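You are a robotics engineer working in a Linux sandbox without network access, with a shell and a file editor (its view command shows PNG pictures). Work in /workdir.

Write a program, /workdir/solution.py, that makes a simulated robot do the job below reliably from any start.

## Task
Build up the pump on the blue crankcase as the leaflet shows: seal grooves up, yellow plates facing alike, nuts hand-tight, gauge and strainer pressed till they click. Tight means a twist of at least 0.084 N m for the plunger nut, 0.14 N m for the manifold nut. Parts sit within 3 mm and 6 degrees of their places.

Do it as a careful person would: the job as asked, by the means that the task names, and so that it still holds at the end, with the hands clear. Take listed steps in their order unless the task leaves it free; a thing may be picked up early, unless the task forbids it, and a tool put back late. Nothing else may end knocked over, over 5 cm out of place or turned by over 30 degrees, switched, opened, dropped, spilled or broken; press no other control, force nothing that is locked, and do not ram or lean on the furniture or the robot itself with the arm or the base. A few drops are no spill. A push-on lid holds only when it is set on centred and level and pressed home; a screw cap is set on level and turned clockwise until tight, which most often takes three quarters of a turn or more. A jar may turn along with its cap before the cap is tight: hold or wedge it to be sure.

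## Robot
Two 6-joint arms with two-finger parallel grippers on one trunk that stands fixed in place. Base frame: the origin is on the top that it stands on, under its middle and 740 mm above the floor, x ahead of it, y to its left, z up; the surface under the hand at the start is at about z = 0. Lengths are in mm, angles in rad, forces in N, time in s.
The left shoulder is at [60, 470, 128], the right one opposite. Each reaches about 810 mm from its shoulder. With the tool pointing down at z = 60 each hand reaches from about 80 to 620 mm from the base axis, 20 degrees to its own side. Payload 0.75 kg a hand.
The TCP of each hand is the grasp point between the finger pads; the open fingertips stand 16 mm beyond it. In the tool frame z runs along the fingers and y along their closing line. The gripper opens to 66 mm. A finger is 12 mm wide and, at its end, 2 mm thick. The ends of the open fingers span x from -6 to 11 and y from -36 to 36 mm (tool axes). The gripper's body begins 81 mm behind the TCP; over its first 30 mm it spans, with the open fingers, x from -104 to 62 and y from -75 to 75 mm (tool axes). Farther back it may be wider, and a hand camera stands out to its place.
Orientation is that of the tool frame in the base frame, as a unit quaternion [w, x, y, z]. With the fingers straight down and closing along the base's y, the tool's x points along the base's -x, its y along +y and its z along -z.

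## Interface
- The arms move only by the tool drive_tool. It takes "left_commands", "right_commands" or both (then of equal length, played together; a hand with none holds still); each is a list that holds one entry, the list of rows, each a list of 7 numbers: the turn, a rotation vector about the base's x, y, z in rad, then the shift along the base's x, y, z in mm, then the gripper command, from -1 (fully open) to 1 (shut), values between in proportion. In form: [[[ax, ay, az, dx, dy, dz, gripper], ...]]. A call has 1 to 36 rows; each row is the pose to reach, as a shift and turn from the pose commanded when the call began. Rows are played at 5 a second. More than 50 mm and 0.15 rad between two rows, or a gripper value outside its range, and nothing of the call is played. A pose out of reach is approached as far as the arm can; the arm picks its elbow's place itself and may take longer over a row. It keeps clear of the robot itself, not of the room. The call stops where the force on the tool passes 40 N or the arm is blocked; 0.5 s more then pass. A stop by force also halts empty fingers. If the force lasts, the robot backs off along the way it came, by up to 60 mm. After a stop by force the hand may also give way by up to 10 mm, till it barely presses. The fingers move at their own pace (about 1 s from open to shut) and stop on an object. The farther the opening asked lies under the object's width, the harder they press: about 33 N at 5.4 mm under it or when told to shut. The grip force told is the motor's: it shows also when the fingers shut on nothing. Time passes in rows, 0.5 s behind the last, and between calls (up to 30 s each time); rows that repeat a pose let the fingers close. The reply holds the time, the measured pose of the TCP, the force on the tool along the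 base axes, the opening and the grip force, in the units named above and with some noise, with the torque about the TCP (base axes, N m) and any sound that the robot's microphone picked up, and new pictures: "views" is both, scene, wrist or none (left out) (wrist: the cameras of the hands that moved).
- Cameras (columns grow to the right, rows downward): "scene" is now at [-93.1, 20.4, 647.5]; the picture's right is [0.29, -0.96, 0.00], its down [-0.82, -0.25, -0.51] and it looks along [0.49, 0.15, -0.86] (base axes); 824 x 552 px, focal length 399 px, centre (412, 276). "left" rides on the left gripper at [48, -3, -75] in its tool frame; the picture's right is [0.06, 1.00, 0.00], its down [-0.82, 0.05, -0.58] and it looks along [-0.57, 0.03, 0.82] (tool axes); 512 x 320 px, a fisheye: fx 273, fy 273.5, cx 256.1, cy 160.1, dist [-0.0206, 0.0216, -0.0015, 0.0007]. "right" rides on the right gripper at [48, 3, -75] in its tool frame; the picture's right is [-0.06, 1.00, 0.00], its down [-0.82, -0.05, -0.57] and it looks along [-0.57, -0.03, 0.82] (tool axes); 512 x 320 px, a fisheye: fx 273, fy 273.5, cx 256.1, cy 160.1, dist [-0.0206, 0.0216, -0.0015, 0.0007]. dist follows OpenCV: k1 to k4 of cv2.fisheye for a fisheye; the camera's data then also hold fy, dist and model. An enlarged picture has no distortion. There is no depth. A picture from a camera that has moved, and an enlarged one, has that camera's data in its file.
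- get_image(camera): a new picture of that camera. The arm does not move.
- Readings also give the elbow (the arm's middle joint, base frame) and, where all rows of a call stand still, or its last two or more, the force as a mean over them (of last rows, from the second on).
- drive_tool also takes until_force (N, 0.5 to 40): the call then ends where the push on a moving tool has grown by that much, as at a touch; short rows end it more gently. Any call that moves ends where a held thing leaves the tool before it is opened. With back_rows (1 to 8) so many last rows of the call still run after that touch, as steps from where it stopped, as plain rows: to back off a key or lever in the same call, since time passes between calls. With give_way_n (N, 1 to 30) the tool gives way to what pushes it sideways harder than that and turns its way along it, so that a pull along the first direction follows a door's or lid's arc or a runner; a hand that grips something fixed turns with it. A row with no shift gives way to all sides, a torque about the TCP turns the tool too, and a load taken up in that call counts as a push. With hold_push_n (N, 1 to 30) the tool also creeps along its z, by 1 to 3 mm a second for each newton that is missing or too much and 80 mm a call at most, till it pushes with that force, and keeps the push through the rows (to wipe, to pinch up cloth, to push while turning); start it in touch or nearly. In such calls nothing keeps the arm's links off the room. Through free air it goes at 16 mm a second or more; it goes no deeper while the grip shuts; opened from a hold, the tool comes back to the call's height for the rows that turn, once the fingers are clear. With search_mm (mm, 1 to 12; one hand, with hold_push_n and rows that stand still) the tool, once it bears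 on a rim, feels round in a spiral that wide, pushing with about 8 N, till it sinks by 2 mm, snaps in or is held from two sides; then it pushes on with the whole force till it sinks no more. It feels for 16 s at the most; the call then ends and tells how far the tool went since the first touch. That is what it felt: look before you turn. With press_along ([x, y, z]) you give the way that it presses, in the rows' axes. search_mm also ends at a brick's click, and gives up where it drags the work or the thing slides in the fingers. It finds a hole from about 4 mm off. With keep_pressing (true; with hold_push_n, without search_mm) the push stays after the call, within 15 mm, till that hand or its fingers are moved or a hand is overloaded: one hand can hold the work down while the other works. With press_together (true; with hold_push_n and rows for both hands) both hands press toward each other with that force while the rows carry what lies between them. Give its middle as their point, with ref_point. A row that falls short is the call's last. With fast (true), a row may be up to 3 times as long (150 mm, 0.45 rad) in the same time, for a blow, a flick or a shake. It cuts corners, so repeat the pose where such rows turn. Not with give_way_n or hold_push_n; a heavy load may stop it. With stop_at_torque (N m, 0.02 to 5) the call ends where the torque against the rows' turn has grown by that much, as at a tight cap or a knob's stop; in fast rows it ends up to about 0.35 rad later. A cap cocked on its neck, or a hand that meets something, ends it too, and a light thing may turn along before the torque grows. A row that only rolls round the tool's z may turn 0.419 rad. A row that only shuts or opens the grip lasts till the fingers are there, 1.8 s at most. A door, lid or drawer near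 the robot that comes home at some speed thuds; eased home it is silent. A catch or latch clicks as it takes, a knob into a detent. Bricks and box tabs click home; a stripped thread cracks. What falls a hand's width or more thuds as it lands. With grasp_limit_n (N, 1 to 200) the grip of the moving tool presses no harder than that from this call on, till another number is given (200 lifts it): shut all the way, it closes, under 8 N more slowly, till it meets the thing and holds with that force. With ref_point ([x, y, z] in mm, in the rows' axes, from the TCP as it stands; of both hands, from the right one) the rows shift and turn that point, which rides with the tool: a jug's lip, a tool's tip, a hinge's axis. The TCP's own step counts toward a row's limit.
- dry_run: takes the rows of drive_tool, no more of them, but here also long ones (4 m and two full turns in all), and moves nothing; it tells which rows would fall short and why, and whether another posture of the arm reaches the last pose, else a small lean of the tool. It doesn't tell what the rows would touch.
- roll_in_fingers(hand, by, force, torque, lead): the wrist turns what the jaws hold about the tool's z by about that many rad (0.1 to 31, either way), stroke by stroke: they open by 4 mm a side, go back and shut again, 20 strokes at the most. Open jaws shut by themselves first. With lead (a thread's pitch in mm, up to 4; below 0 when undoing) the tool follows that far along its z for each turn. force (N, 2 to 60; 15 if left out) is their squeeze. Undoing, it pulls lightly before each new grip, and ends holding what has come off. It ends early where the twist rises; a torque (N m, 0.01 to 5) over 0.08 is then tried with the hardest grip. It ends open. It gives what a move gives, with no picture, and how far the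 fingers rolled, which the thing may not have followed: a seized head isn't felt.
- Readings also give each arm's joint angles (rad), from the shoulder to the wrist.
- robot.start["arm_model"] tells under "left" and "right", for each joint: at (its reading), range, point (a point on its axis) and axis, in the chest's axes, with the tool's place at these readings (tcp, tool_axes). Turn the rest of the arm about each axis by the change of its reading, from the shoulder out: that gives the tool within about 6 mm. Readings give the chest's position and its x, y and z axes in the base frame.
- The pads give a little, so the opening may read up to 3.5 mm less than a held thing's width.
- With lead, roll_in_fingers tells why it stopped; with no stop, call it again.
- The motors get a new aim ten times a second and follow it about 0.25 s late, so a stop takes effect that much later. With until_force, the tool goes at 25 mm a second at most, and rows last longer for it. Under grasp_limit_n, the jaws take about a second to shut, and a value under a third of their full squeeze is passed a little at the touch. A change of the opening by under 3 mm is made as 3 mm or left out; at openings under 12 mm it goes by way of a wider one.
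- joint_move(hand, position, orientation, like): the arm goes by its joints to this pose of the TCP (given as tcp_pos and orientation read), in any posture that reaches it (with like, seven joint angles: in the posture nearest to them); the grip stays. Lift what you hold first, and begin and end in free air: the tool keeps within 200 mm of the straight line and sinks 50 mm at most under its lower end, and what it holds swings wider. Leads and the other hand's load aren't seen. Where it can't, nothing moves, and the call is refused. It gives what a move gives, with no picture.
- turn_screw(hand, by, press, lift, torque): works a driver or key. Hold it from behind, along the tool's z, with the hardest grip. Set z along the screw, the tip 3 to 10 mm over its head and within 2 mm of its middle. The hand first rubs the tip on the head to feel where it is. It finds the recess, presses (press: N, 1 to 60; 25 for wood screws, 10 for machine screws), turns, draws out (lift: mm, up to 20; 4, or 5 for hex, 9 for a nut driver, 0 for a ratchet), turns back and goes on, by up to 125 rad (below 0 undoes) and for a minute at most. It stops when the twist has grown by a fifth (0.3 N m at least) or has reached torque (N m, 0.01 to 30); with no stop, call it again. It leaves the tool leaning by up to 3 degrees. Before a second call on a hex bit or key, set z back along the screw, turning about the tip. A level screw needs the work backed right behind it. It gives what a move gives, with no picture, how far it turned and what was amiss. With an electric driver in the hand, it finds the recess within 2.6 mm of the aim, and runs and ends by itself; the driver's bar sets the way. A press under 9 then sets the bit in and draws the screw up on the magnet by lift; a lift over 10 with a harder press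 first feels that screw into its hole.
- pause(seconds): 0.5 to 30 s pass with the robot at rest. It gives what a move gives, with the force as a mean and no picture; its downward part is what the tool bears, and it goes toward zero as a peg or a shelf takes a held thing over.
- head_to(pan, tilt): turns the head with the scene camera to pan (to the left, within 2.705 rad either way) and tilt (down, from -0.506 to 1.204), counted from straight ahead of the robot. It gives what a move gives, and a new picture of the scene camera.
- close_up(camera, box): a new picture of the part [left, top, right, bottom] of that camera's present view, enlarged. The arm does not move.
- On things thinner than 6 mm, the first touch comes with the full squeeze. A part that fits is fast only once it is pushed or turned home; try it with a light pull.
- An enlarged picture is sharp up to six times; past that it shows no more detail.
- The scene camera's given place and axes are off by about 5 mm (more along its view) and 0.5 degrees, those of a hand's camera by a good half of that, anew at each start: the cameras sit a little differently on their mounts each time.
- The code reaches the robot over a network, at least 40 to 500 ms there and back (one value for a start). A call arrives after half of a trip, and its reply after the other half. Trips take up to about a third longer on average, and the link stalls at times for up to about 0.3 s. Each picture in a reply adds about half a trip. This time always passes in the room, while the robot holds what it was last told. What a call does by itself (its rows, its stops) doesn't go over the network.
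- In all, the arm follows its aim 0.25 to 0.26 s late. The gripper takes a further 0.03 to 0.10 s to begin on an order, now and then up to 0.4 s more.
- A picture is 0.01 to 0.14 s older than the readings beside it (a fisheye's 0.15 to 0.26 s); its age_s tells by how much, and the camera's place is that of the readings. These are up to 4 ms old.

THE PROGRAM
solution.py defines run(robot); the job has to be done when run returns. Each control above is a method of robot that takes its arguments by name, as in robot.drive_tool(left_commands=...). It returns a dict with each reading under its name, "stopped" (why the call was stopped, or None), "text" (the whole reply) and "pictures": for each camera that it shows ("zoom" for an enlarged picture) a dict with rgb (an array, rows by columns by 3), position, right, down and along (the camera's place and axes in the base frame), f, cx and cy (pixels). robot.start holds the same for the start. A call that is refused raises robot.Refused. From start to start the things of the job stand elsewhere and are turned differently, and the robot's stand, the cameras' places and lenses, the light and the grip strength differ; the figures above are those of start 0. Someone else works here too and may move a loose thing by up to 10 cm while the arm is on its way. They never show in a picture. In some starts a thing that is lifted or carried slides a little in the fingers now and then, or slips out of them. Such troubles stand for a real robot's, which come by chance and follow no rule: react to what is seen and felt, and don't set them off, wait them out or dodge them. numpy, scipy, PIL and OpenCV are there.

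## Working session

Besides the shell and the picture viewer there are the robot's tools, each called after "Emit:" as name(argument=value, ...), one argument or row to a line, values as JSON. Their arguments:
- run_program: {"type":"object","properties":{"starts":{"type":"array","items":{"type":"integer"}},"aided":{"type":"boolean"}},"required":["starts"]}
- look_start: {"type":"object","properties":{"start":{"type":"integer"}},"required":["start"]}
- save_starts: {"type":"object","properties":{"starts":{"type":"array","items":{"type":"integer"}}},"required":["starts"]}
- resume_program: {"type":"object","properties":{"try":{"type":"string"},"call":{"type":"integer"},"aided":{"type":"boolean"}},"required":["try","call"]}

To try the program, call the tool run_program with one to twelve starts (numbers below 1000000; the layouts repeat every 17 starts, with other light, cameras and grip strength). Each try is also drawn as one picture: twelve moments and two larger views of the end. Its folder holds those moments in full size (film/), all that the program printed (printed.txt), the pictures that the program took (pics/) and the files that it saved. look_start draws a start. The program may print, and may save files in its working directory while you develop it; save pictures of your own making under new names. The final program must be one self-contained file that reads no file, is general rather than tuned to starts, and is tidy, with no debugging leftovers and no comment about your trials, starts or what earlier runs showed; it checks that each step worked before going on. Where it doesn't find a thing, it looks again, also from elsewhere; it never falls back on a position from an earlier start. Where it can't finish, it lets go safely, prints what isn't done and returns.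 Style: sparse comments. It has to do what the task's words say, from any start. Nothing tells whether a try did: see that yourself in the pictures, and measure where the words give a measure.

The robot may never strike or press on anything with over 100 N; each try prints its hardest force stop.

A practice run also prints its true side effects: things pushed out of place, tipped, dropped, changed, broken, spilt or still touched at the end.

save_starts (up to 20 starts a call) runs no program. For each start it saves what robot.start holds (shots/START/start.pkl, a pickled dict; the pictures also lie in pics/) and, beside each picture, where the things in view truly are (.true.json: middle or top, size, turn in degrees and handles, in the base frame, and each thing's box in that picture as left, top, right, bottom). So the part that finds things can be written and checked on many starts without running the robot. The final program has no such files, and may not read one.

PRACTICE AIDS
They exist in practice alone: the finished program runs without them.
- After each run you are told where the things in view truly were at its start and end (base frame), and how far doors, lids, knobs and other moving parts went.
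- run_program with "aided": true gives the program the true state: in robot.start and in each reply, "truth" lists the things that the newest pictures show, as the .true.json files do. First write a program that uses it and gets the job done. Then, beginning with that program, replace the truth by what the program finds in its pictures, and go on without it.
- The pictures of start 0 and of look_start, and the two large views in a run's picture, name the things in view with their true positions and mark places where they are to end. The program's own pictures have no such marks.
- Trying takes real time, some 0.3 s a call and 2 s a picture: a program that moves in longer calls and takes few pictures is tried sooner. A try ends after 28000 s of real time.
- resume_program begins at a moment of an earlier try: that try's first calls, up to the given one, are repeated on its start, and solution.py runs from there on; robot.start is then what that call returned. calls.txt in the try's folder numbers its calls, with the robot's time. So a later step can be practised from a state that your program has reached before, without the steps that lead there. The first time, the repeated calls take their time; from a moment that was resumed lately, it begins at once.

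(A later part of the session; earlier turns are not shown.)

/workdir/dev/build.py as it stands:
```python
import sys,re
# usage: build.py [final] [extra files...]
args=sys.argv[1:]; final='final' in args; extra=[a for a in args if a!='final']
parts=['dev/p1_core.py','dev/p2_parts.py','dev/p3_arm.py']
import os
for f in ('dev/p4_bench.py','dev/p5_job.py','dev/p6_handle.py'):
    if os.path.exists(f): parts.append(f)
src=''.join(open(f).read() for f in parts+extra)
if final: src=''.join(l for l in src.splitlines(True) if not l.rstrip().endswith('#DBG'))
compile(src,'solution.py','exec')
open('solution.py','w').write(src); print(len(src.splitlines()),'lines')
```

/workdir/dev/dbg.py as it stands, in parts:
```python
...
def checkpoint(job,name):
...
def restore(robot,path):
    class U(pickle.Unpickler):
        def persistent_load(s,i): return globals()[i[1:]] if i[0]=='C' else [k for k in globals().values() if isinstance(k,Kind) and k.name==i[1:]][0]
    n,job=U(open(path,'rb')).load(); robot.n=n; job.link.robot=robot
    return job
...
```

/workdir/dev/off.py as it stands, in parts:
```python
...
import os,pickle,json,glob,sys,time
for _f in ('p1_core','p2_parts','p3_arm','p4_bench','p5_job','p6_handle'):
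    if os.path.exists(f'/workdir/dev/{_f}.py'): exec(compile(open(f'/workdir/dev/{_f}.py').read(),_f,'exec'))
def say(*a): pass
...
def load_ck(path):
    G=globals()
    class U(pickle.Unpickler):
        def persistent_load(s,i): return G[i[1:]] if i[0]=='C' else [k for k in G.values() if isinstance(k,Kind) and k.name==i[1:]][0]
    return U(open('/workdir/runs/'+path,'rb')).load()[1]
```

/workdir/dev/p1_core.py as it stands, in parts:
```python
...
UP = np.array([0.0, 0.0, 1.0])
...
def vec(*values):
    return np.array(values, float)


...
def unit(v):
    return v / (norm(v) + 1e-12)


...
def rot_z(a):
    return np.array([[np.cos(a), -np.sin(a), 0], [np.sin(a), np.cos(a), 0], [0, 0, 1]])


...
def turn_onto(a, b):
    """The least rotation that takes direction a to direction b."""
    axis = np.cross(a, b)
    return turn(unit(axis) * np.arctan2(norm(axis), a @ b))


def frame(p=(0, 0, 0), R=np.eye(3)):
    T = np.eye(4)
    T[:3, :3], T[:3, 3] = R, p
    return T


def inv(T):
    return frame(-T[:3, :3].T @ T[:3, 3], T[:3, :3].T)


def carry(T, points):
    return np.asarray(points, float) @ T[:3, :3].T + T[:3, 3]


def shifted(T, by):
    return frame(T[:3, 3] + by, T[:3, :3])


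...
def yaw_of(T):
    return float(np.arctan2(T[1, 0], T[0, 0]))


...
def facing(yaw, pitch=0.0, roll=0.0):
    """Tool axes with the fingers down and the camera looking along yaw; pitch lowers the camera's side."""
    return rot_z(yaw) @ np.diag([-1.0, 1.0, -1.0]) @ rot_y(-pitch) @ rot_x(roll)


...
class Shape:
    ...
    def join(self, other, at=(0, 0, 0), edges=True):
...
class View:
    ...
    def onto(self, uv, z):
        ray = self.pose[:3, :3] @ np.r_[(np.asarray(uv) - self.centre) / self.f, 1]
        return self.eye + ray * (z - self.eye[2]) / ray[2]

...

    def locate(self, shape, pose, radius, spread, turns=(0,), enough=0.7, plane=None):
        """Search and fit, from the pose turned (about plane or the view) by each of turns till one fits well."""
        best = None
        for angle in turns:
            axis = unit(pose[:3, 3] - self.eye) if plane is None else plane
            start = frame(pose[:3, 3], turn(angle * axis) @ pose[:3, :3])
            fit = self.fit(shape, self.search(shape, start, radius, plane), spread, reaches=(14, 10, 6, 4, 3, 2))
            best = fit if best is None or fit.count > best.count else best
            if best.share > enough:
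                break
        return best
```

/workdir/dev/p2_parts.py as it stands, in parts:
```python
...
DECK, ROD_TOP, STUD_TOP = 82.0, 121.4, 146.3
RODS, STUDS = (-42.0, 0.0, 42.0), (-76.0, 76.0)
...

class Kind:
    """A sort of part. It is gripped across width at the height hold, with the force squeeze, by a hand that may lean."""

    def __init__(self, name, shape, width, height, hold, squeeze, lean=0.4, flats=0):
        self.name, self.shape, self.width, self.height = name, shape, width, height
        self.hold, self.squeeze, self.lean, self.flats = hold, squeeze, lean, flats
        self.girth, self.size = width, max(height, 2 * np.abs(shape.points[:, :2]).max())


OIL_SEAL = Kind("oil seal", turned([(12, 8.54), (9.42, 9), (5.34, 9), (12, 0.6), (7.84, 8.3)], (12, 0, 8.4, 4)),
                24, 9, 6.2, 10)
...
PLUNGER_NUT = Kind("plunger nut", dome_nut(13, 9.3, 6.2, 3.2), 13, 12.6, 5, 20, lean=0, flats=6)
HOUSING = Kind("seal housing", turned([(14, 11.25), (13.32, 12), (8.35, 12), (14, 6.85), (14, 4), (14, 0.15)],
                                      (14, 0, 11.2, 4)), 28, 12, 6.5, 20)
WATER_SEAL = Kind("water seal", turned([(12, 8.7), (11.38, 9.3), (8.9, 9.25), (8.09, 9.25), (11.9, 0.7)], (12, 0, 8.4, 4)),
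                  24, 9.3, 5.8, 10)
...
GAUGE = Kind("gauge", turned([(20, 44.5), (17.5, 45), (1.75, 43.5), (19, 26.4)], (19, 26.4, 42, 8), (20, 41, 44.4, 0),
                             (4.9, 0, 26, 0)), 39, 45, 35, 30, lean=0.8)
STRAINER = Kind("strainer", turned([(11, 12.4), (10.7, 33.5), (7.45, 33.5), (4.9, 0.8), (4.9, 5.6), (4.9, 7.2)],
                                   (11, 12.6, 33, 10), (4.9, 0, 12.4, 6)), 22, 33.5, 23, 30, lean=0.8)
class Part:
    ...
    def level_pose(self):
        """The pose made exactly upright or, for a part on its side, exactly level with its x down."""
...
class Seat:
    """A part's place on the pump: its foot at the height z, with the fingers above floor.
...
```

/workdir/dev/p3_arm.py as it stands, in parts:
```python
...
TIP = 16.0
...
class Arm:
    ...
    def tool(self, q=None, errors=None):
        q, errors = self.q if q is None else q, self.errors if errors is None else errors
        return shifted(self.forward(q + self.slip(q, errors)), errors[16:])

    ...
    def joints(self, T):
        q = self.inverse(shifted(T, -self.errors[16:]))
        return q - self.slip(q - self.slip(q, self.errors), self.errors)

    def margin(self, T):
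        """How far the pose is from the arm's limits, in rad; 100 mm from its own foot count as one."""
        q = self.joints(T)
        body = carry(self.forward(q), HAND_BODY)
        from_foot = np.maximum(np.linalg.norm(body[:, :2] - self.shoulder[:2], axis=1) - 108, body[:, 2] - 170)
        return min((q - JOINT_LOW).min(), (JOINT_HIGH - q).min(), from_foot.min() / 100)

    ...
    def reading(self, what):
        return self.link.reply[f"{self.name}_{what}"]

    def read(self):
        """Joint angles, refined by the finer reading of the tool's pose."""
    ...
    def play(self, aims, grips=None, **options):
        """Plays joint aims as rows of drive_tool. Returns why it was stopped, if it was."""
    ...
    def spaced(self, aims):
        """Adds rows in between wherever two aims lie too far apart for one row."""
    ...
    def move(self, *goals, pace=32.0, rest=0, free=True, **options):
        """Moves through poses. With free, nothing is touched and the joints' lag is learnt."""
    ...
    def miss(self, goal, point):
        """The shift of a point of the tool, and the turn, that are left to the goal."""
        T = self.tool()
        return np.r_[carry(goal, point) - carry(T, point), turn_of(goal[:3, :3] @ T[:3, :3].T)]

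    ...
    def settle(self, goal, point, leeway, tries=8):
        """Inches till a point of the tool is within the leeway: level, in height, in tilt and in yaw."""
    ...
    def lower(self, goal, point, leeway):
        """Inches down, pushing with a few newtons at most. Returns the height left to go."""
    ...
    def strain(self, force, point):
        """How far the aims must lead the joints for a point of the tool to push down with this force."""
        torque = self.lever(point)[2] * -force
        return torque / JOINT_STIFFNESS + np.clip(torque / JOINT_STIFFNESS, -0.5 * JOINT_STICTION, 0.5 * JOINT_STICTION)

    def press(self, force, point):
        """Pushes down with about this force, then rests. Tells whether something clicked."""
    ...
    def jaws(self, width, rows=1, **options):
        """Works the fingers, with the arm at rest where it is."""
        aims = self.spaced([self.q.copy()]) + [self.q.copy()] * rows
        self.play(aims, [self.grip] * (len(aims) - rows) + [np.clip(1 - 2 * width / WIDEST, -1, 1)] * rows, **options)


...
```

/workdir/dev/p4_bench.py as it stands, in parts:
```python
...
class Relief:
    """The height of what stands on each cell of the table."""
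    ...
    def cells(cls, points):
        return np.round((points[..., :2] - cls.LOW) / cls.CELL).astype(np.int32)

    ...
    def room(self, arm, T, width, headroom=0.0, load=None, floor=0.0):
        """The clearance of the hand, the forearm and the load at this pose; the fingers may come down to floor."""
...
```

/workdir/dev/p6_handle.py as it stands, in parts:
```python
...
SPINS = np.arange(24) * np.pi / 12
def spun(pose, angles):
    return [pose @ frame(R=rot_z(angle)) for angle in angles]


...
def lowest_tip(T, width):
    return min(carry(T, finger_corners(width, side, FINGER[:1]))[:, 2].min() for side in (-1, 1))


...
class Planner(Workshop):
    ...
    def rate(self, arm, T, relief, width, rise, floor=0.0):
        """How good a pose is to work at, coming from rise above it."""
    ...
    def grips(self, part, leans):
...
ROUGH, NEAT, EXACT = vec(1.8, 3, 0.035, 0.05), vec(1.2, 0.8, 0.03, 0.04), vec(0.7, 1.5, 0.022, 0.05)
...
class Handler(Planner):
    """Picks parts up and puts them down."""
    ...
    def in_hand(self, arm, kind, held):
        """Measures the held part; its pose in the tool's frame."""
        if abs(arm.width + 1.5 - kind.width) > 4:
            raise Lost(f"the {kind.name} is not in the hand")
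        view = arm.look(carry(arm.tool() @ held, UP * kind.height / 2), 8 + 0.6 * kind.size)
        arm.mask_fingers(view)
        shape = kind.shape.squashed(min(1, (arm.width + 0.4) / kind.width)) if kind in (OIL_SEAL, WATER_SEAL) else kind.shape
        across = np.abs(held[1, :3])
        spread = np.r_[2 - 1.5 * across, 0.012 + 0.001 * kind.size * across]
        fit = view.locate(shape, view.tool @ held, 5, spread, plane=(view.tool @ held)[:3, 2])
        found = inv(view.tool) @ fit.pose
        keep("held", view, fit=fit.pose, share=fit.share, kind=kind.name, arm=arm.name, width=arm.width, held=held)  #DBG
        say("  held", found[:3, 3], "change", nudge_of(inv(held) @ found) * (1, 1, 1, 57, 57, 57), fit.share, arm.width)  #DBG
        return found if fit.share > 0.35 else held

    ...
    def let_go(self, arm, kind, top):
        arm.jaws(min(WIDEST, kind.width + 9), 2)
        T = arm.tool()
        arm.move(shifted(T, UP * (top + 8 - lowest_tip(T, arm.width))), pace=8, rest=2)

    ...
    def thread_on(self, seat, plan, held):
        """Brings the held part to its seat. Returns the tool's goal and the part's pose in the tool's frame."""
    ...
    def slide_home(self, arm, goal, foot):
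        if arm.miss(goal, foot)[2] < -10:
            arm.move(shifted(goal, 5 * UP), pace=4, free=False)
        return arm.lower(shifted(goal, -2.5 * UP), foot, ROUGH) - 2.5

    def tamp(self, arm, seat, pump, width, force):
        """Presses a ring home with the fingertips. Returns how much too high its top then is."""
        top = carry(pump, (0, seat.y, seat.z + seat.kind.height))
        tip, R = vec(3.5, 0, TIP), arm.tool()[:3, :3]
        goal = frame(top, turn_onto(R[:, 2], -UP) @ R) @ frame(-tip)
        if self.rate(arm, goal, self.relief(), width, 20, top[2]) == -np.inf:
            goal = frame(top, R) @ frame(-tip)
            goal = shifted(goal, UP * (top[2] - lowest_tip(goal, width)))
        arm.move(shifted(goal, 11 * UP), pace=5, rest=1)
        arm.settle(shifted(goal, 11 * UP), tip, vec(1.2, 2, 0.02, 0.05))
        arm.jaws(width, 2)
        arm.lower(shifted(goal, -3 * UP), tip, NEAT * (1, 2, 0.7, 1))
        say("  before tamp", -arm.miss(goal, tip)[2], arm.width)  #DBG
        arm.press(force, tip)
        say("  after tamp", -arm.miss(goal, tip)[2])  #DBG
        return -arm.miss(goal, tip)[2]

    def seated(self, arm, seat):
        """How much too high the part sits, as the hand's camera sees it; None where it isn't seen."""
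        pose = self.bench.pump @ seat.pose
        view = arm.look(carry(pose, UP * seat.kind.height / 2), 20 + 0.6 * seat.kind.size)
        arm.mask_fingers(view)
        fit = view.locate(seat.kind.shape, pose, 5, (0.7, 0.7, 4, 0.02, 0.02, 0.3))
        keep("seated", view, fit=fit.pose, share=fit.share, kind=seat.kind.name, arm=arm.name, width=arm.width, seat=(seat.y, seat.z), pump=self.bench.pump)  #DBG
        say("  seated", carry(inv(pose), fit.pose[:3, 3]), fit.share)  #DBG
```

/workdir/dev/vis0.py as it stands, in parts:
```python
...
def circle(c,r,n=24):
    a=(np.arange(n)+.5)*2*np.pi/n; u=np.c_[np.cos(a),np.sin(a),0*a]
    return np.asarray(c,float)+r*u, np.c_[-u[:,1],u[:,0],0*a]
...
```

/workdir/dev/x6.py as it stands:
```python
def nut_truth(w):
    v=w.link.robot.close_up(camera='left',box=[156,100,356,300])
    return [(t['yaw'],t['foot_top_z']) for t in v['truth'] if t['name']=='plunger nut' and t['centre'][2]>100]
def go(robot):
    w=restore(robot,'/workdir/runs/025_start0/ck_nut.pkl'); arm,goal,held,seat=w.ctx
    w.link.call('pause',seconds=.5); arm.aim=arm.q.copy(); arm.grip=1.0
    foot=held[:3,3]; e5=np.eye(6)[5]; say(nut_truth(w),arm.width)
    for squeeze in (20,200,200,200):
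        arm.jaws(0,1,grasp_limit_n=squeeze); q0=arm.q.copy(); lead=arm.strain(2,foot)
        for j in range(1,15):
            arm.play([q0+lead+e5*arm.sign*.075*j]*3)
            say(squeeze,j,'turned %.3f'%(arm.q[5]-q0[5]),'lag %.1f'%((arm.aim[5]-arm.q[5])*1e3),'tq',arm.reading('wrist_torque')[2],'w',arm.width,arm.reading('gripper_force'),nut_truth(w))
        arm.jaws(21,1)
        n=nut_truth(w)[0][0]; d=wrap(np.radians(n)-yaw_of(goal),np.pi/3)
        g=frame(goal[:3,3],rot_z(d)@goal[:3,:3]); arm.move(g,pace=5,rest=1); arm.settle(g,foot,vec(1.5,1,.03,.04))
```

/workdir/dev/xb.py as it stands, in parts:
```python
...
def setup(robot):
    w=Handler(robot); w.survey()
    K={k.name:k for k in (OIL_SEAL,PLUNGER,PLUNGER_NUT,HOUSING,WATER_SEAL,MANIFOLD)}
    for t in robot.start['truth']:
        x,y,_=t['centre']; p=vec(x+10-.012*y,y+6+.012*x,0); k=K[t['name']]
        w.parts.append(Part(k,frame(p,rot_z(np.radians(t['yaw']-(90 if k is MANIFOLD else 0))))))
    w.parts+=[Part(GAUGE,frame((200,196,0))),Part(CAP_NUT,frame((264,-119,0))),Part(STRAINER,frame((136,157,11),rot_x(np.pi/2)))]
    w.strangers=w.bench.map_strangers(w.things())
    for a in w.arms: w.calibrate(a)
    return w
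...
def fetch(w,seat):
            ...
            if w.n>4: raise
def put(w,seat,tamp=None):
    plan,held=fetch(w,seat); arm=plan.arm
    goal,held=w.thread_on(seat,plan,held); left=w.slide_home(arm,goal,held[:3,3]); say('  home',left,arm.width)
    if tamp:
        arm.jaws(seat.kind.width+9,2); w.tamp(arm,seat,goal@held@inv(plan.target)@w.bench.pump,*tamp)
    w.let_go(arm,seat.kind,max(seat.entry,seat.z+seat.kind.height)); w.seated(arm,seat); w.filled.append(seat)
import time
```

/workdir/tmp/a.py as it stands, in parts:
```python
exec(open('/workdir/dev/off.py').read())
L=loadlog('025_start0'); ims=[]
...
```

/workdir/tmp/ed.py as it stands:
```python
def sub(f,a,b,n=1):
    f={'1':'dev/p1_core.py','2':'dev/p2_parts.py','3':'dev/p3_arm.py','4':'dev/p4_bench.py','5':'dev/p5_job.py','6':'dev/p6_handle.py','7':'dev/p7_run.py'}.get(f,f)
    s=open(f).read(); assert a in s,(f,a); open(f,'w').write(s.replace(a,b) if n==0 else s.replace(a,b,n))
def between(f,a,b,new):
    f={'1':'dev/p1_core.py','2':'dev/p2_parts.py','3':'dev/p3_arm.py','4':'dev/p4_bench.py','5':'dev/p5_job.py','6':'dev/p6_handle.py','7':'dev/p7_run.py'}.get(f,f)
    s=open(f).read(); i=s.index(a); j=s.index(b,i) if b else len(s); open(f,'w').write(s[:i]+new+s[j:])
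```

```bash
cd /workdir
python - <<'E'
exec(open('tmp/ed.py').read())
sub('1','''    def locate(self, shape''','''    def best_fit(self, shape, poses, spread):
        fits = [self.fit(shape, pose, spread, reaches=(14, 10, 6, 4, 3, 2)) for pose in poses]
        return max(fits, key=lambda fit: fit.count)

    def locate(self, shape''')
sub('6','''        fit = view.locate(shape, view.tool @ held, 5, spread, plane=(view.tool @ held)[:3, 2])
''','''        fit = view.best_fit(shape, [view.tool @ shifted(held, (x, 0, 0)) for x in (0, -1.5, 1.5, -3, 3, -5, 5)], spread)
''')
sub('2','''class Kind:''','''class Kind:''')
open('dev/p7_run.py','w').write('''

# ---------------------------------------------------------------- fitting

PITCH = 1.25
NOTCH = np.pi / 6


class Fitter(Handler):
    """Fits a held part to the pump."""

    def fit(self, seat, plan, held):
        kind = seat.kind
        if kind.flats == 6:
            return self.screw_on(seat, plan, held)
        arm = plan.arm
        goal, held = self.thread_on(seat, plan, held)
        pump = goal @ held @ inv(plan.target) @ self.bench.pump
        left = self.slide_home(arm, goal, held[:3, 3])
        say("  home", left, arm.width, self.link.reply["time"])  #DBG
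        top = seat.z + kind.height + max(0, left)
        if kind in (OIL_SEAL, WATER_SEAL):
            arm.jaws(kind.width + 9, 2)
            self.tamp(arm, seat, pump, 19, 12, max(0, left))
        elif kind in (GAUGE, STRAINER):
            self.let_go(arm, kind, top + 4)
            self.tamp(arm, seat, pump, 13, 25, max(0, left))
        self.let_go(arm, kind, max(seat.entry, top))
        self.seated(arm, seat)

    def free_roll(self, arm, nut, held, way, width, most):
        """How many notches the hand can roll round the nut; way is 1 for anticlockwise."""
        relief, start = self.relief(), arm.joints(nut @ inv(held))[5]
        for half in range(1, 2 * most + 1):
            angle = way * half * NOTCH / 2
            T = nut @ frame(R=rot_z(angle)) @ inv(held)
            if abs(start - arm.sign * angle) > 2.75 or relief.room(arm, T, width, floor=nut[2, 3]) < 0.5:
                return (half - 1) // 2
        return most

    def roll(self, arm, nut, held, notches, push):
        """Rolls the hand clockwise round the nut. Returns the nut's pose after that."""
        lead = arm.strain(push, held[:3, 3])
        poses = spun(nut, -np.arange(4 * notches + 1) * NOTCH / 4)
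        aims = [arm.joints(pose @ inv(held)) + lead for pose in poses]
        arm.play(arm.spaced(aims))
        return poses[-1]

    def screw_on(self, seat, plan, held):
        arm, kind = plan.arm, seat.kind
        wide = kind.width + 8
        start = shifted(plan.target, (seat.entry - seat.z) * UP)
        plan.target = plan.target @ frame(R=rot_z(NOTCH * self.free_roll(arm, start, held, 1, wide, 4)))
        goal, held = self.thread_on(seat, plan, held)
        nut, foot = shifted(goal @ held, (seat.entry - seat.z - 1) * UP), held[:3, 3]
        flats, turns = arm.width, 0
        for stroke in range(70):
            notches = max(2, self.free_roll(arm, nut, held, -1, wide, 8))
            for count in (notches - 1, 1):
                nut = self.roll(arm, nut, held, count, 2)
                turns += count / 12
                slipping = arm.width > flats + 0.5
                if slipping:
                    break
            say("  stroke", stroke, notches, turns, arm.width, arm.reading("wrist_torque")[2], arm.miss(nut @ inv(held), foot)[:3], self.link.reply["time"])  #DBG
            if slipping:
                break
            nut = shifted(nut, UP * max(-PITCH * notches / 12, (goal @ held)[2, 3] - nut[2, 3]))
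            arm.jaws(wide)
            held = frame((1.5, 0, TIP + 2.5), facing(0).T)
            nut, foot = frame(nut[:3, 3], rot_z(yaw_of(arm.tool() @ held))), held[:3, 3]
            nut = nut @ frame(R=rot_z(NOTCH * max(2, self.free_roll(arm, nut, held, 1, wide, 8) // 2 * 2)))
            arm.move(nut @ inv(held), pace=5)
            arm.settle(nut @ inv(held), foot, vec(1.8, 1.5, 0.03, 0.06))
            arm.jaws(0, grasp_limit_n=27)
        self.let_go(arm, kind, seat.z + kind.height)
        self.seated(arm, seat)
''')
between('6','    def tamp(','    def seated(','''    def tamp(self, arm, seat, pump, width, force, high):
        """Presses a part home with the fingertips. Returns how much too high its top then is."""
        top = carry(pump, (0, seat.y, seat.z + seat.kind.height))
        tip, R = vec(3.5, 0, TIP), arm.tool()[:3, :3]
        goal = frame(top, turn_onto(R[:, 2], -UP) @ R) @ frame(-tip)
        if self.rate(arm, goal, self.relief(), width, 20, top[2]) == -np.inf:
            goal = frame(top, R) @ frame(-tip)
            goal = shifted(goal, UP * (top[2] - lowest_tip(goal, width)))
        hover = shifted(goal, (high + 5) * UP)
        arm.move(hover, pace=5, rest=1)
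        arm.settle(hover, tip, vec(1.2, 2, 0.02, 0.05))
        arm.jaws(width, 2)
        arm.lower(shifted(goal, -3 * UP), tip, NEAT * (1, 2, 0.7, 1))
        say("  before tamp", -arm.miss(goal, tip)[2], arm.width)  #DBG
        arm.press(force, tip)
        say("  after tamp", -arm.miss(goal, tip)[2])  #DBG
        return -arm.miss(goal, tip)[2]

''')
sub('dev/build.py',"'dev/p6_handle.py')","'dev/p6_handle.py','dev/p7_run.py')")
sub('dev/off.py',"'p6_handle')","'p6_handle','p7_run')")
between('dev/xb.py','def put(','import time','''def put(w,seat):
    plan,held=fetch(w,seat); w.fit(seat,plan,held); w.filled.append(seat)
''')
sub('dev/xb.py','Handler(robot)','Fitter(robot)')
open('dev/x6.py','w').write('''
def go(robot):
    w=restore(robot,'/workdir/runs/025_start0/ck_plungers.pkl'); w.__class__=Fitter
    for y in RODS: put(w,Seat(PLUNGER_NUT,y,113,113,ROD_TOP,0.5))
    checkpoint(w,'nuts')
    for y in RODS: put(w,Seat(HOUSING,y,DECK,DECK,123,17))
    checkpoint(w,'housings')
    for y in RODS: put(w,Seat(WATER_SEAL,y,DECK+12,DECK+12,123,12))
    checkpoint(w,'seals')
''')
E
python dev/build.py dev/dbg.py dev/xb.py dev/x6.py
```

```text
1522 lines
```

Emit:
resume_program(
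  try="025_start0",
  call=276,
  aided=true,
)

```text
start 0: the program crashed; ended at 2479 s after 804 calls; force stops 8, the hardest at 55 N; side effects: none; picture: runs/028_start0/film.png
truly, at the start (base frame, mm): oil seal middle [114.0, 195.0, 4.0], turned 106.0 degrees; ceramic plunger middle [358.0, 158.0, 15.0], turned -38.0 degrees; seal housing middle [74.0, 136.0, 6.0], turned 48.0 degrees; water seal middle [320.0, -45.0, 5.0], turned -178.0 degrees; oil seal middle [118.0, 340.0, 4.0], turned 164.0 degrees; ceramic plunger middle [278.0, 363.0, 15.0], turned -100.0 degrees; seal housing middle [430.0, 104.0, 6.0], turned -146.0 degrees; water seal middle [182.0, 28.0, 5.0], turned -80.0 degrees; oil seal middle [363.0, 287.0, 4.0], turned -81.0 degrees; ceramic plunger middle [422.0, 183.0, 15.0], turned 82.0 degrees; seal housing middle [294.0, -183.0, 6.0], turned 66.0 degrees; water seal middle [344.0, -103.0, 5.0], turned -30.0 degrees; pump manifold middle [453.0, -75.0, 26.0], turned 100.0 degrees; plunger nut middle [475.0, 198.0, 6.0], turned 56.0 degrees; plunger nut middle [484.0, 466.0, 6.0], turned 72.0 degrees; plunger nut middle [317.0, 377.0, 6.0], turned -56.0 degrees
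truly, at the end (base frame, mm): oil seal middle [275.0, 108.0, 77.0], turned -150.0 degrees; ceramic plunger middle [275.0, 108.0, 98.0], turned 20.0 degrees; seal housing middle [74.0, 136.0, 6.0], turned 48.0 degrees; water seal middle [320.0, -45.0, 5.0], turned -178.0 degrees; oil seal middle [275.0, 192.0, 77.0], turned 132.0 degrees; ceramic plunger middle [275.0, 149.0, 98.0], turned 1.0 degrees; seal housing middle [430.0, 104.0, 6.0], turned -146.0 degrees; water seal middle [182.0, 28.0, 5.0], turned -80.0 degrees; oil seal middle [275.0, 150.0, 77.0], turned -151.0 degrees; ceramic plunger middle [275.0, 192.0, 98.0], turned -49.0 degrees; seal housing middle [294.0, -183.0, 6.0], turned 66.0 degrees; water seal middle [344.0, -103.0, 5.0], turned -30.0 degrees; pump manifold middle [453.0, -75.0, 26.0], turned 100.0 degrees; plunger nut middle [275.0, 150.0, 119.0], turned -112.0 degrees; plunger nut middle [484.0, 466.0, 6.0], turned 72.0 degrees; plunger nut middle [275.0, 108.0, 119.0], turned -73.0 degrees
Traceback (most recent call last):
  File "solution.py", line 1475, in run
    try: go(Counting(robot))
         ~~^^^^^^^^^^^^^^^^^
  File "solution.py", line 1517, in go
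    for y in RODS: put(w,Seat(PLUNGER_NUT,y,113,113,ROD_TOP,0.5))
                   ~~~^^^^^^^^^^^^^^^^^^^^^^^^^^^^^^^^^^^^^^^^^^^
  File "solution.py", line 1512, in put
    plan,held=fetch(w,seat); w.fit(seat,plan,held); w.filled.append(seat)
              ~~~~~^^^^^^^^
  File "solution.py", line 1504, in fetch
    part=c[0][1]; plan=w.plan_to_table(part,seat); say('RELAY',seat.kind.name,plan.arm.name,plan.merit,plan.target[:3,3],'lean',np.arccos(-plan.grip[2,2]),'cpu',time.time()-t)
                                                                              ^^^^^^^^
AttributeError: 'NoneType' object has no attribute 'arm'
```

```bash
cd /workdir; grep -v "settled\|   lower" runs/028_start0/say.txt | cut -c1-170 | awk 'NR<45 || NR%4==0' | head -120
```

```text
plunger nut -42.0 left 16.0 lean 0.0 t 450.3 cpu 1.386
  see plunger nut [325.25 385.07   0.61] moved [ 2.77 -1.74  0.61] 0.671
  see plunger nut [324.92 385.31   0.67] moved [-0.33  0.25  0.06] 0.632
  shut 12.3 17.5 [-0.13  0.51  0.98] 466.2
  held [ 1.13 -0.02 18.21] change [-0.51 -0.02 -0.11 -0.08  0.97 -0.12] 0.565 12.3
  held [ 1.17 -0.02 18.15] change [-0.04  0.    0.06 -0.22  0.66  0.18] 0.669 12.3
  pump [-0.47  0.09 -0.    0.03  0.1   0.03] 0.976
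  peck (0, 0) 0.467 482.9
  stroke 0 6 0.5 12.3 0.14 [-0.29  0.07 -0.32] 489.6
  stroke 1 8 1.167 12.3 0.17 [ 0.03 -0.16  1.98] 511.9
  stroke 2 8 1.833 12.3 0.17 [-0.26 -0.07  1.13] 534.7
  stroke 3 8 2.5 12.3 0.15 [-1.12  0.23  0.53] 557.5
  stroke 4 8 3.167 12.3 0.15 [-1.    0.03  1.95] 580.5
  stroke 5 8 3.833 12.3 0.19 [ 0.84 -0.28  1.39] 601.7
  stroke 6 8 4.5 12.3 0.17 [ 1.74 -0.36  0.49] 623.0
  stroke 7 8 5.167 12.3 0.18 [ 0.64 -0.25  0.37] 644.0
  stroke 8 8 5.833 12.3 0.16 [-1.05 -0.09  2.1 ] 665.0
  stroke 9 8 6.5 12.3 0.17 [ 0.04 -0.47  1.01] 686.2
  stroke 10 8 7.167 13.7 0.3 [-3.65 -0.04  1.51] 707.7
  seated [ 0.24 -0.28  0.37] 0.766
RELAY plunger nut left 13.121 [165.   0.   0.] lean 0.4 cpu 2.22
  see plunger nut [475.4  215.31   0.  ] moved [-7.23  5.61  0.  ] 0.0
LOST the plunger nut is not where it was
REFOUND [409.18 245.82   0.  ]
plunger nut 0.0 left 16.0 lean 0.0 t 731.3 cpu 0.835
  see plunger nut [410.2  242.63   1.04] moved [ 1.02 -3.19  1.04] 0.686
  see plunger nut [410.3  242.58   0.73] moved [ 0.1  -0.05 -0.31] 0.652
  shut 12.3 18.8 [ 0.61 -0.5   0.14] 749.4
  held [ 0.6   0.16 19.97] change [ 1.05  0.14 -1.63 -0.06 -0.18 -0.04] 0.584 12.3
  held [ 1.15  0.1  19.87] change [-0.55 -0.06  0.1  -0.2   1.24  0.17] 0.648 12.3
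  pump [-0.06  0.03  0.13 -0.08  0.11  0.01] 0.985
  peck (0, 0) -0.875 763.1
  stroke 0 6 0.5 12.3 0.17 [0.63 0.32 1.47] 769.9
  stroke 1 8 1.167 12.3 0.12 [-0.94  0.23  1.97] 791.8
  stroke 2 8 1.833 12.3 0.15 [0.15 0.16 1.8 ] 815.2
  stroke 3 8 2.5 12.3 0.13 [-0.64  0.42  0.98] 838.2
  stroke 4 8 3.167 12.3 0.17 [ 1.36 -0.03  0.56] 862.3
  stroke 5 8 3.833 12.3 0.16 [0.67 0.14 1.56] 885.2
  stroke 6 8 4.5 12.3 0.17 [ 1.86 -0.38  1.  ] 906.8
  stroke 7 8 5.167 12.3 0.17 [-0.18 -0.07  1.49] 930.0
  stroke 8 8 5.833 12.3 0.14 [0.52 0.07 0.54] 953.1
  stroke 9 8 6.5 12.3 0.14 [0.29 0.13 1.47] 974.2
  STOPPED 485 drive_tool stopped in row 6 (left hand): the held thing left the tool; the commanded pose is now the measured one
  stroke 10 8 7.167 0.0 0.11 [-13.29  -1.59   0.66] 996.7
  TEXT 493 drive_tool ['stops so far: 1, the hardest at 47 N']
  TEXT 496 drive_tool ['stops so far: 1, the hardest at 47 N']
  TEXT 500 drive_tool ['stops so far: 1, the hardest at 47 N']
  TEXT 503 drive_tool ['stops so far: 1, the hardest at 47 N']
  TEXT 506 drive_tool ['stops so far: 1, the hardest at 47 N']
  TEXT 510 drive_tool ['stops so far: 1, the hardest at 47 N']
  stroke 13 8 9.167 0.0 0.12 [-12.39  -6.53   3.71] 1068.5
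  TEXT 516 drive_tool ['stops so far: 1, the hardest at 47 N']
  STOPPED 520 drive_tool stopped in row 6 (left hand): the held thing left the tool; the commanded pose is now the measured one
  TEXT 522 drive_tool ['stops so far: 1, the hardest at 47 N']
  TEXT 526 drive_tool ['stops so far: 1, the hardest at 47 N']
  TEXT 529 drive_tool ['stops so far: 1, the hardest at 47 N']
  TEXT 532 drive_tool ['stops so far: 1, the hardest at 47 N']
  STOPPED 536 drive_tool stopped in row 2 (left hand): the force on the tool passed its limit at 49 N (the readings are from after the stop); the commanded pose is now th
  TEXT 539 drive_tool ['stops so far: 2, the hardest at 49 N']
  TEXT 542 drive_tool ['stops so far: 2, the hardest at 49 N']
  TEXT 546 drive_tool ['stops so far: 2, the hardest at 49 N']
  stroke 17 8 11.833 0.0 0.19 [ -2.14 -11.35   2.22] 1164.4
  TEXT 552 drive_tool ['stops so far: 2, the hardest at 49 N']
  TEXT 556 drive_tool ['stops so far: 2, the hardest at 49 N']
  stroke 18 8 12.5 0.0 0.11 [-10.09  -9.32   3.02] 1189.2
  TEXT 562 drive_tool ['stops so far: 2, the hardest at 49 N']
  TEXT 566 drive_tool ['stops so far: 2, the hardest at 49 N']
  TEXT 569 drive_tool ['stops so far: 2, the hardest at 49 N']
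  TEXT 572 drive_tool ['stops so far: 2, the hardest at 49 N']
  TEXT 576 drive_tool ['stops so far: 2, the hardest at 49 N']
  STOPPED 580 drive_tool stopped in row 23 (left hand): the held thing left the tool; the commanded pose is now the measured one
  TEXT 582 drive_tool ['stops so far: 2, the hardest at 49 N']
  TEXT 586 drive_tool ['stops so far: 2, the hardest at 49 N']
  TEXT 590 drive_tool ['stops so far: 2, the hardest at 49 N']
  TEXT 593 drive_tool ['stops so far: 2, the hardest at 49 N']
  TEXT 596 drive_tool ['stops so far: 2, the hardest at 49 N']
  TEXT 600 drive_tool ['stops so far: 2, the hardest at 49 N']
  TEXT 604 drive_tool ['stops so far: 2, the hardest at 49 N']
  TEXT 607 drive_tool ['stops so far: 2, the hardest at 49 N']
  TEXT 610 drive_tool ['stops so far: 2, the hardest at 49 N']
  TEXT 614 drive_tool ['stops so far: 2, the hardest at 49 N']
  TEXT 618 drive_tool ['stops so far: 2, the hardest at 49 N']
  stroke 23 8 15.833 0.0 0.15 [-12.44  -5.94   3.18] 1327.4
  TEXT 624 drive_tool ['stops so far: 2, the hardest at 49 N']
  TEXT 628 drive_tool ['stops so far: 2, the hardest at 49 N']
  TEXT 631 drive_tool ['stops so far: 3, the hardest at 49 N']
  stroke 24 8 16.5 0.0 0.11 [-12.99  -4.92   3.78] 1356.0
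  TEXT 638 drive_tool ['stops so far: 3, the hardest at 49 N']
  STOPPED 642 drive_tool stopped in row 4 (left hand): the held thing left the tool; the commanded pose is now the measured one
  TEXT 644 drive_tool ['stops so far: 3, the hardest at 49 N']
  TEXT 648 drive_tool ['stops so far: 3, the hardest at 49 N']
  TEXT 652 drive_tool ['stops so far: 3, the hardest at 49 N']
  STOPPED 655 drive_tool stopped in row 5 (left hand): the held thing left the tool; the commanded pose is now the measured one
  stroke 26 8 17.833 0.0 0.16 [-10.8  -10.64   5.34] 1407.1
  TEXT 661 drive_tool ['stops so far: 4, the hardest at 49 N']
  stroke 27 8 18.5 9.0 0.12 [-7.34 -6.18  3.78] 1429.4
  TEXT 668 drive_tool ['stops so far: 4, the hardest at 49 N']
  TEXT 671 drive_tool ['stops so far: 4, the hardest at 49 N']
  TEXT 674 drive_tool ['stops so far: 4, the hardest at 49 N']
  TEXT 678 drive_tool ['stops so far: 4, the hardest at 49 N']
  TEXT 681 drive_tool ['stops so far: 4, the hardest at 49 N']
  TEXT 684 drive_tool ['stops so far: 4, the hardest at 49 N']
  TEXT 688 drive_tool ['stops so far: 4, the hardest at 49 N']
  TEXT 691 drive_tool ['stops so far: 4, the hardest at 49 N']
  TEXT 694 drive_tool ['stops so far: 4, the hardest at 49 N']
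  TEXT 697 drive_tool ['stops so far: 5, the hardest at 49 N']
  stroke 31 8 21.167 0.0 0.21 [-14.05  -5.15   4.01] 1522.8
  STOPPED 704 drive_tool stopped in row 2 (left hand): the force on the tool passed its limit at 49 N (the readings are from after the stop); the commanded pose is now th
  TEXT 707 drive_tool ['stops so far: 6, the hardest at 49 N']
  STOPPED 710 drive_tool stopped in row 29 (left hand): the arm was blocked (hand on something outside); the commanded pose is now the measured one
  TEXT 712 drive_tool ['stops so far: 8, the hardest at 49 N']
  stroke 33 8 22.5 0.0 0.2 [-14.58  -2.82   4.2 ] 1568.2
  STOPPED 719 drive_tool stopped in row 2 (left hand): the force on the tool passed its limit at 55 N (the readings are from after the stop); the commanded pose is now th
  TEXT 722 drive_tool ['stops so far: 9, the hardest at 55 N']
  TEXT 725 drive_tool ['stops so far: 9, the hardest at 55 N']
  TEXT 729 drive_tool ['stops so far: 9, the hardest at 55 N']
  stroke 35 8 23.833 0.0 0.2 [-12.63  -5.97   3.76] 1613.5
  TEXT 735 drive_tool ['stops so far: 9, the hardest at 55 N']
  TEXT 739 drive_tool ['stops so far: 9, the hardest at 55 N']
  stroke 36 8 24.5 0.0 0.13 [ -6.9  -10.2    2.66] 1638.6
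```

```bash
cd /workdir; cat > tmp/a.py <<'E'
exec(open('/workdir/dev/off.py').read())
w=load_ck('025_start0/ck_plungers.pkl'); w.__class__=Fitter
p=[p for p in w.parts if p.kind is PLUNGER_NUT and p.pose[1,3]>450][0]; print(p.pose[:3,3]); arm=w.arms[0]
rel=w.relief(p)
for grip,lean in w.grips(p,(0,.2,-.2,.4,-.4,.6,-.6,-.8)):
    out=[]
    for pose in spun(p.level_pose(),SPINS[::4]):
        T=pose@grip
        out.append('%.2f:%d'%(arm.margin(T),rel.room(arm,T,24)))
    print(lean,' '.join(out))
H=w.relief().heights
im=cv2.applyColorMap(np.clip(H*1.0,0,255).astype(np.uint8),cv2.COLORMAP_TURBO); im[H==0]=255
c=Relief.cells(p.pose[:3,3]); cv2.circle(im,tuple(int(x) for x in c),5,(0,0,0),1)
im=im.transpose(1,0,2)[::-1,::-1]
cv2.imwrite('tmp/o.png',np.vstack([cv2.resize(im,None,fx=1.3,fy=1.3)[:,:1030],cv2.resize(w.bench.wide.rgb[:,:,::-1],(1030,690))[:400]]))
E
python tmp/a.py
```

```text
[488.41 477.81   0.  ]
0 0.77:-62 0.62:-29 0.00:-38 0.77:-27 0.77:-31 0.77:-35
0.2 0.72:-47 0.49:-20 -0.03:-47 0.73:-46 0.60:-45 0.50:-22
-0.2 0.72:-72 0.60:-44 0.08:-23 0.71:-12 0.68:-37 0.64:-46
0.4 0.72:-27 0.41:-28 -0.05:-50 0.66:-69 0.49:-52 0.22:-8
-0.4 0.65:-81 0.48:-52 0.21:-12 0.71:-6 0.57:-59 0.50:-50
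0.6 0.76:-14 0.38:-63 -0.05:-52 0.57:-83 0.46:-54 -0.01:-2
-0.6 0.56:-92 0.45:-52 -0.02:-2 0.75:-14 0.44:-78 0.28:-52
-0.8 0.46:-100 0.53:-100 0.09:-100 0.69:-100 0.27:-100 -0.00:-100
```

View /workdir/tmp/o.png

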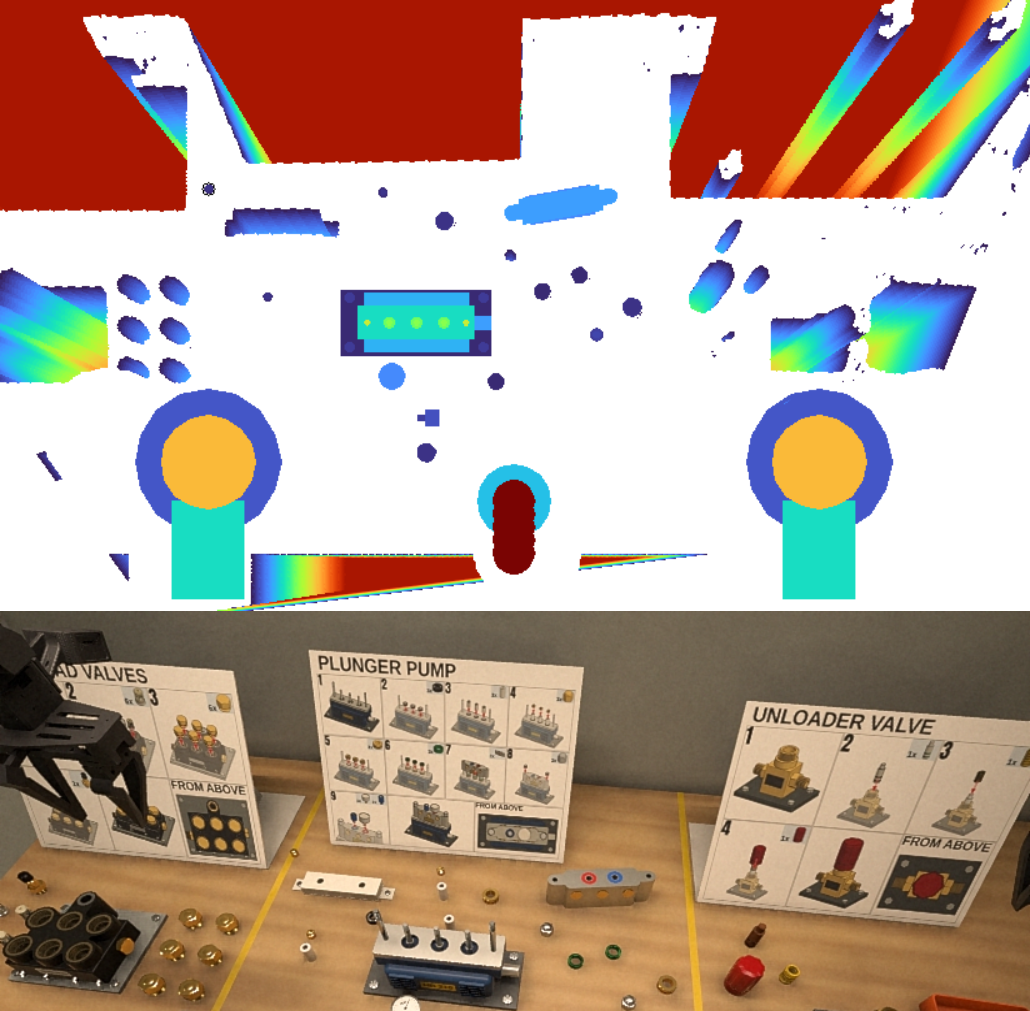

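```bash
cd /workdir; cat > tmp/a.py <<'E'
exec(open('/workdir/dev/off.py').read())
w=load_ck('025_start0/ck_plungers.pkl'); v=w.bench.wide
for name,c in dict(pump=[(309,40),(583,57),(331,234),(563,251)],right=[(745,90),(1030,113),(694,291),(957,317)],left=[(30,40),(234,60),(42,237),(266,256)]).items():
    c=np.array(c)*.8; BL,BR=v.onto(c[2],0),v.onto(c[3],0)
    out=[]
    for top,b in ((c[0],BL),(c[1],BR)):
        ray=v.onto(top,0)-v.eye if top[1]>0 else None
        ray=v.pose[:3,:3]@np.r_[(top-v.centre)/v.f,1]; d=unit(BR-BL); t=((b-v.eye)@d)/(ray@d); out.append(v.eye+t*ray-b)
    print(name,BL,BR,out,[np.degrees(np.arctan2(o[0],o[2])) for o in out])
E
python tmp/a.py; python - <<'E'
import cv2,numpy as np
ims=[cv2.resize(cv2.imread(f'/workdir/shots/{s}/pics/000_scene.png')[:420],None,fx=.5,fy=.5,interpolation=cv2.INTER_AREA) for s in range(1,17)]
for s,i in enumerate(ims): cv2.putText(i,str(s+1),(3,14),0,.5,(0,255,255),1)
cv2.imwrite('/workdir/tmp/o.png',np.vstack([np.hstack(ims[k:k+4]) for k in range(0,16,4)]))
E
```

```text
pump [523.34 418.38   0.  ] [534.64  -3.95   0.  ] [array([156.38,   4.18, 259.59]), array([117.57,   3.15, 276.55])] [np.float64(31.06525254557268), np.float64(23.03196278345233)]
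right [ 471.76 -229.39    0.  ] [ 470.53 -651.7     0.  ] [array([147.84,  -0.43, 263.81]), array([198.48,  -0.58, 232.19])] [np.float64(29.26666247607425), np.float64(40.52373475627466)]
left [450.72 933.75   0.  ] [457.28 514.92   0.  ] [array([249.2 ,   3.9 , 217.13]), array([158.44,   2.48, 256.3 ])] [np.float64(48.9336162888699), np.float64(31.723993476861065)]
```

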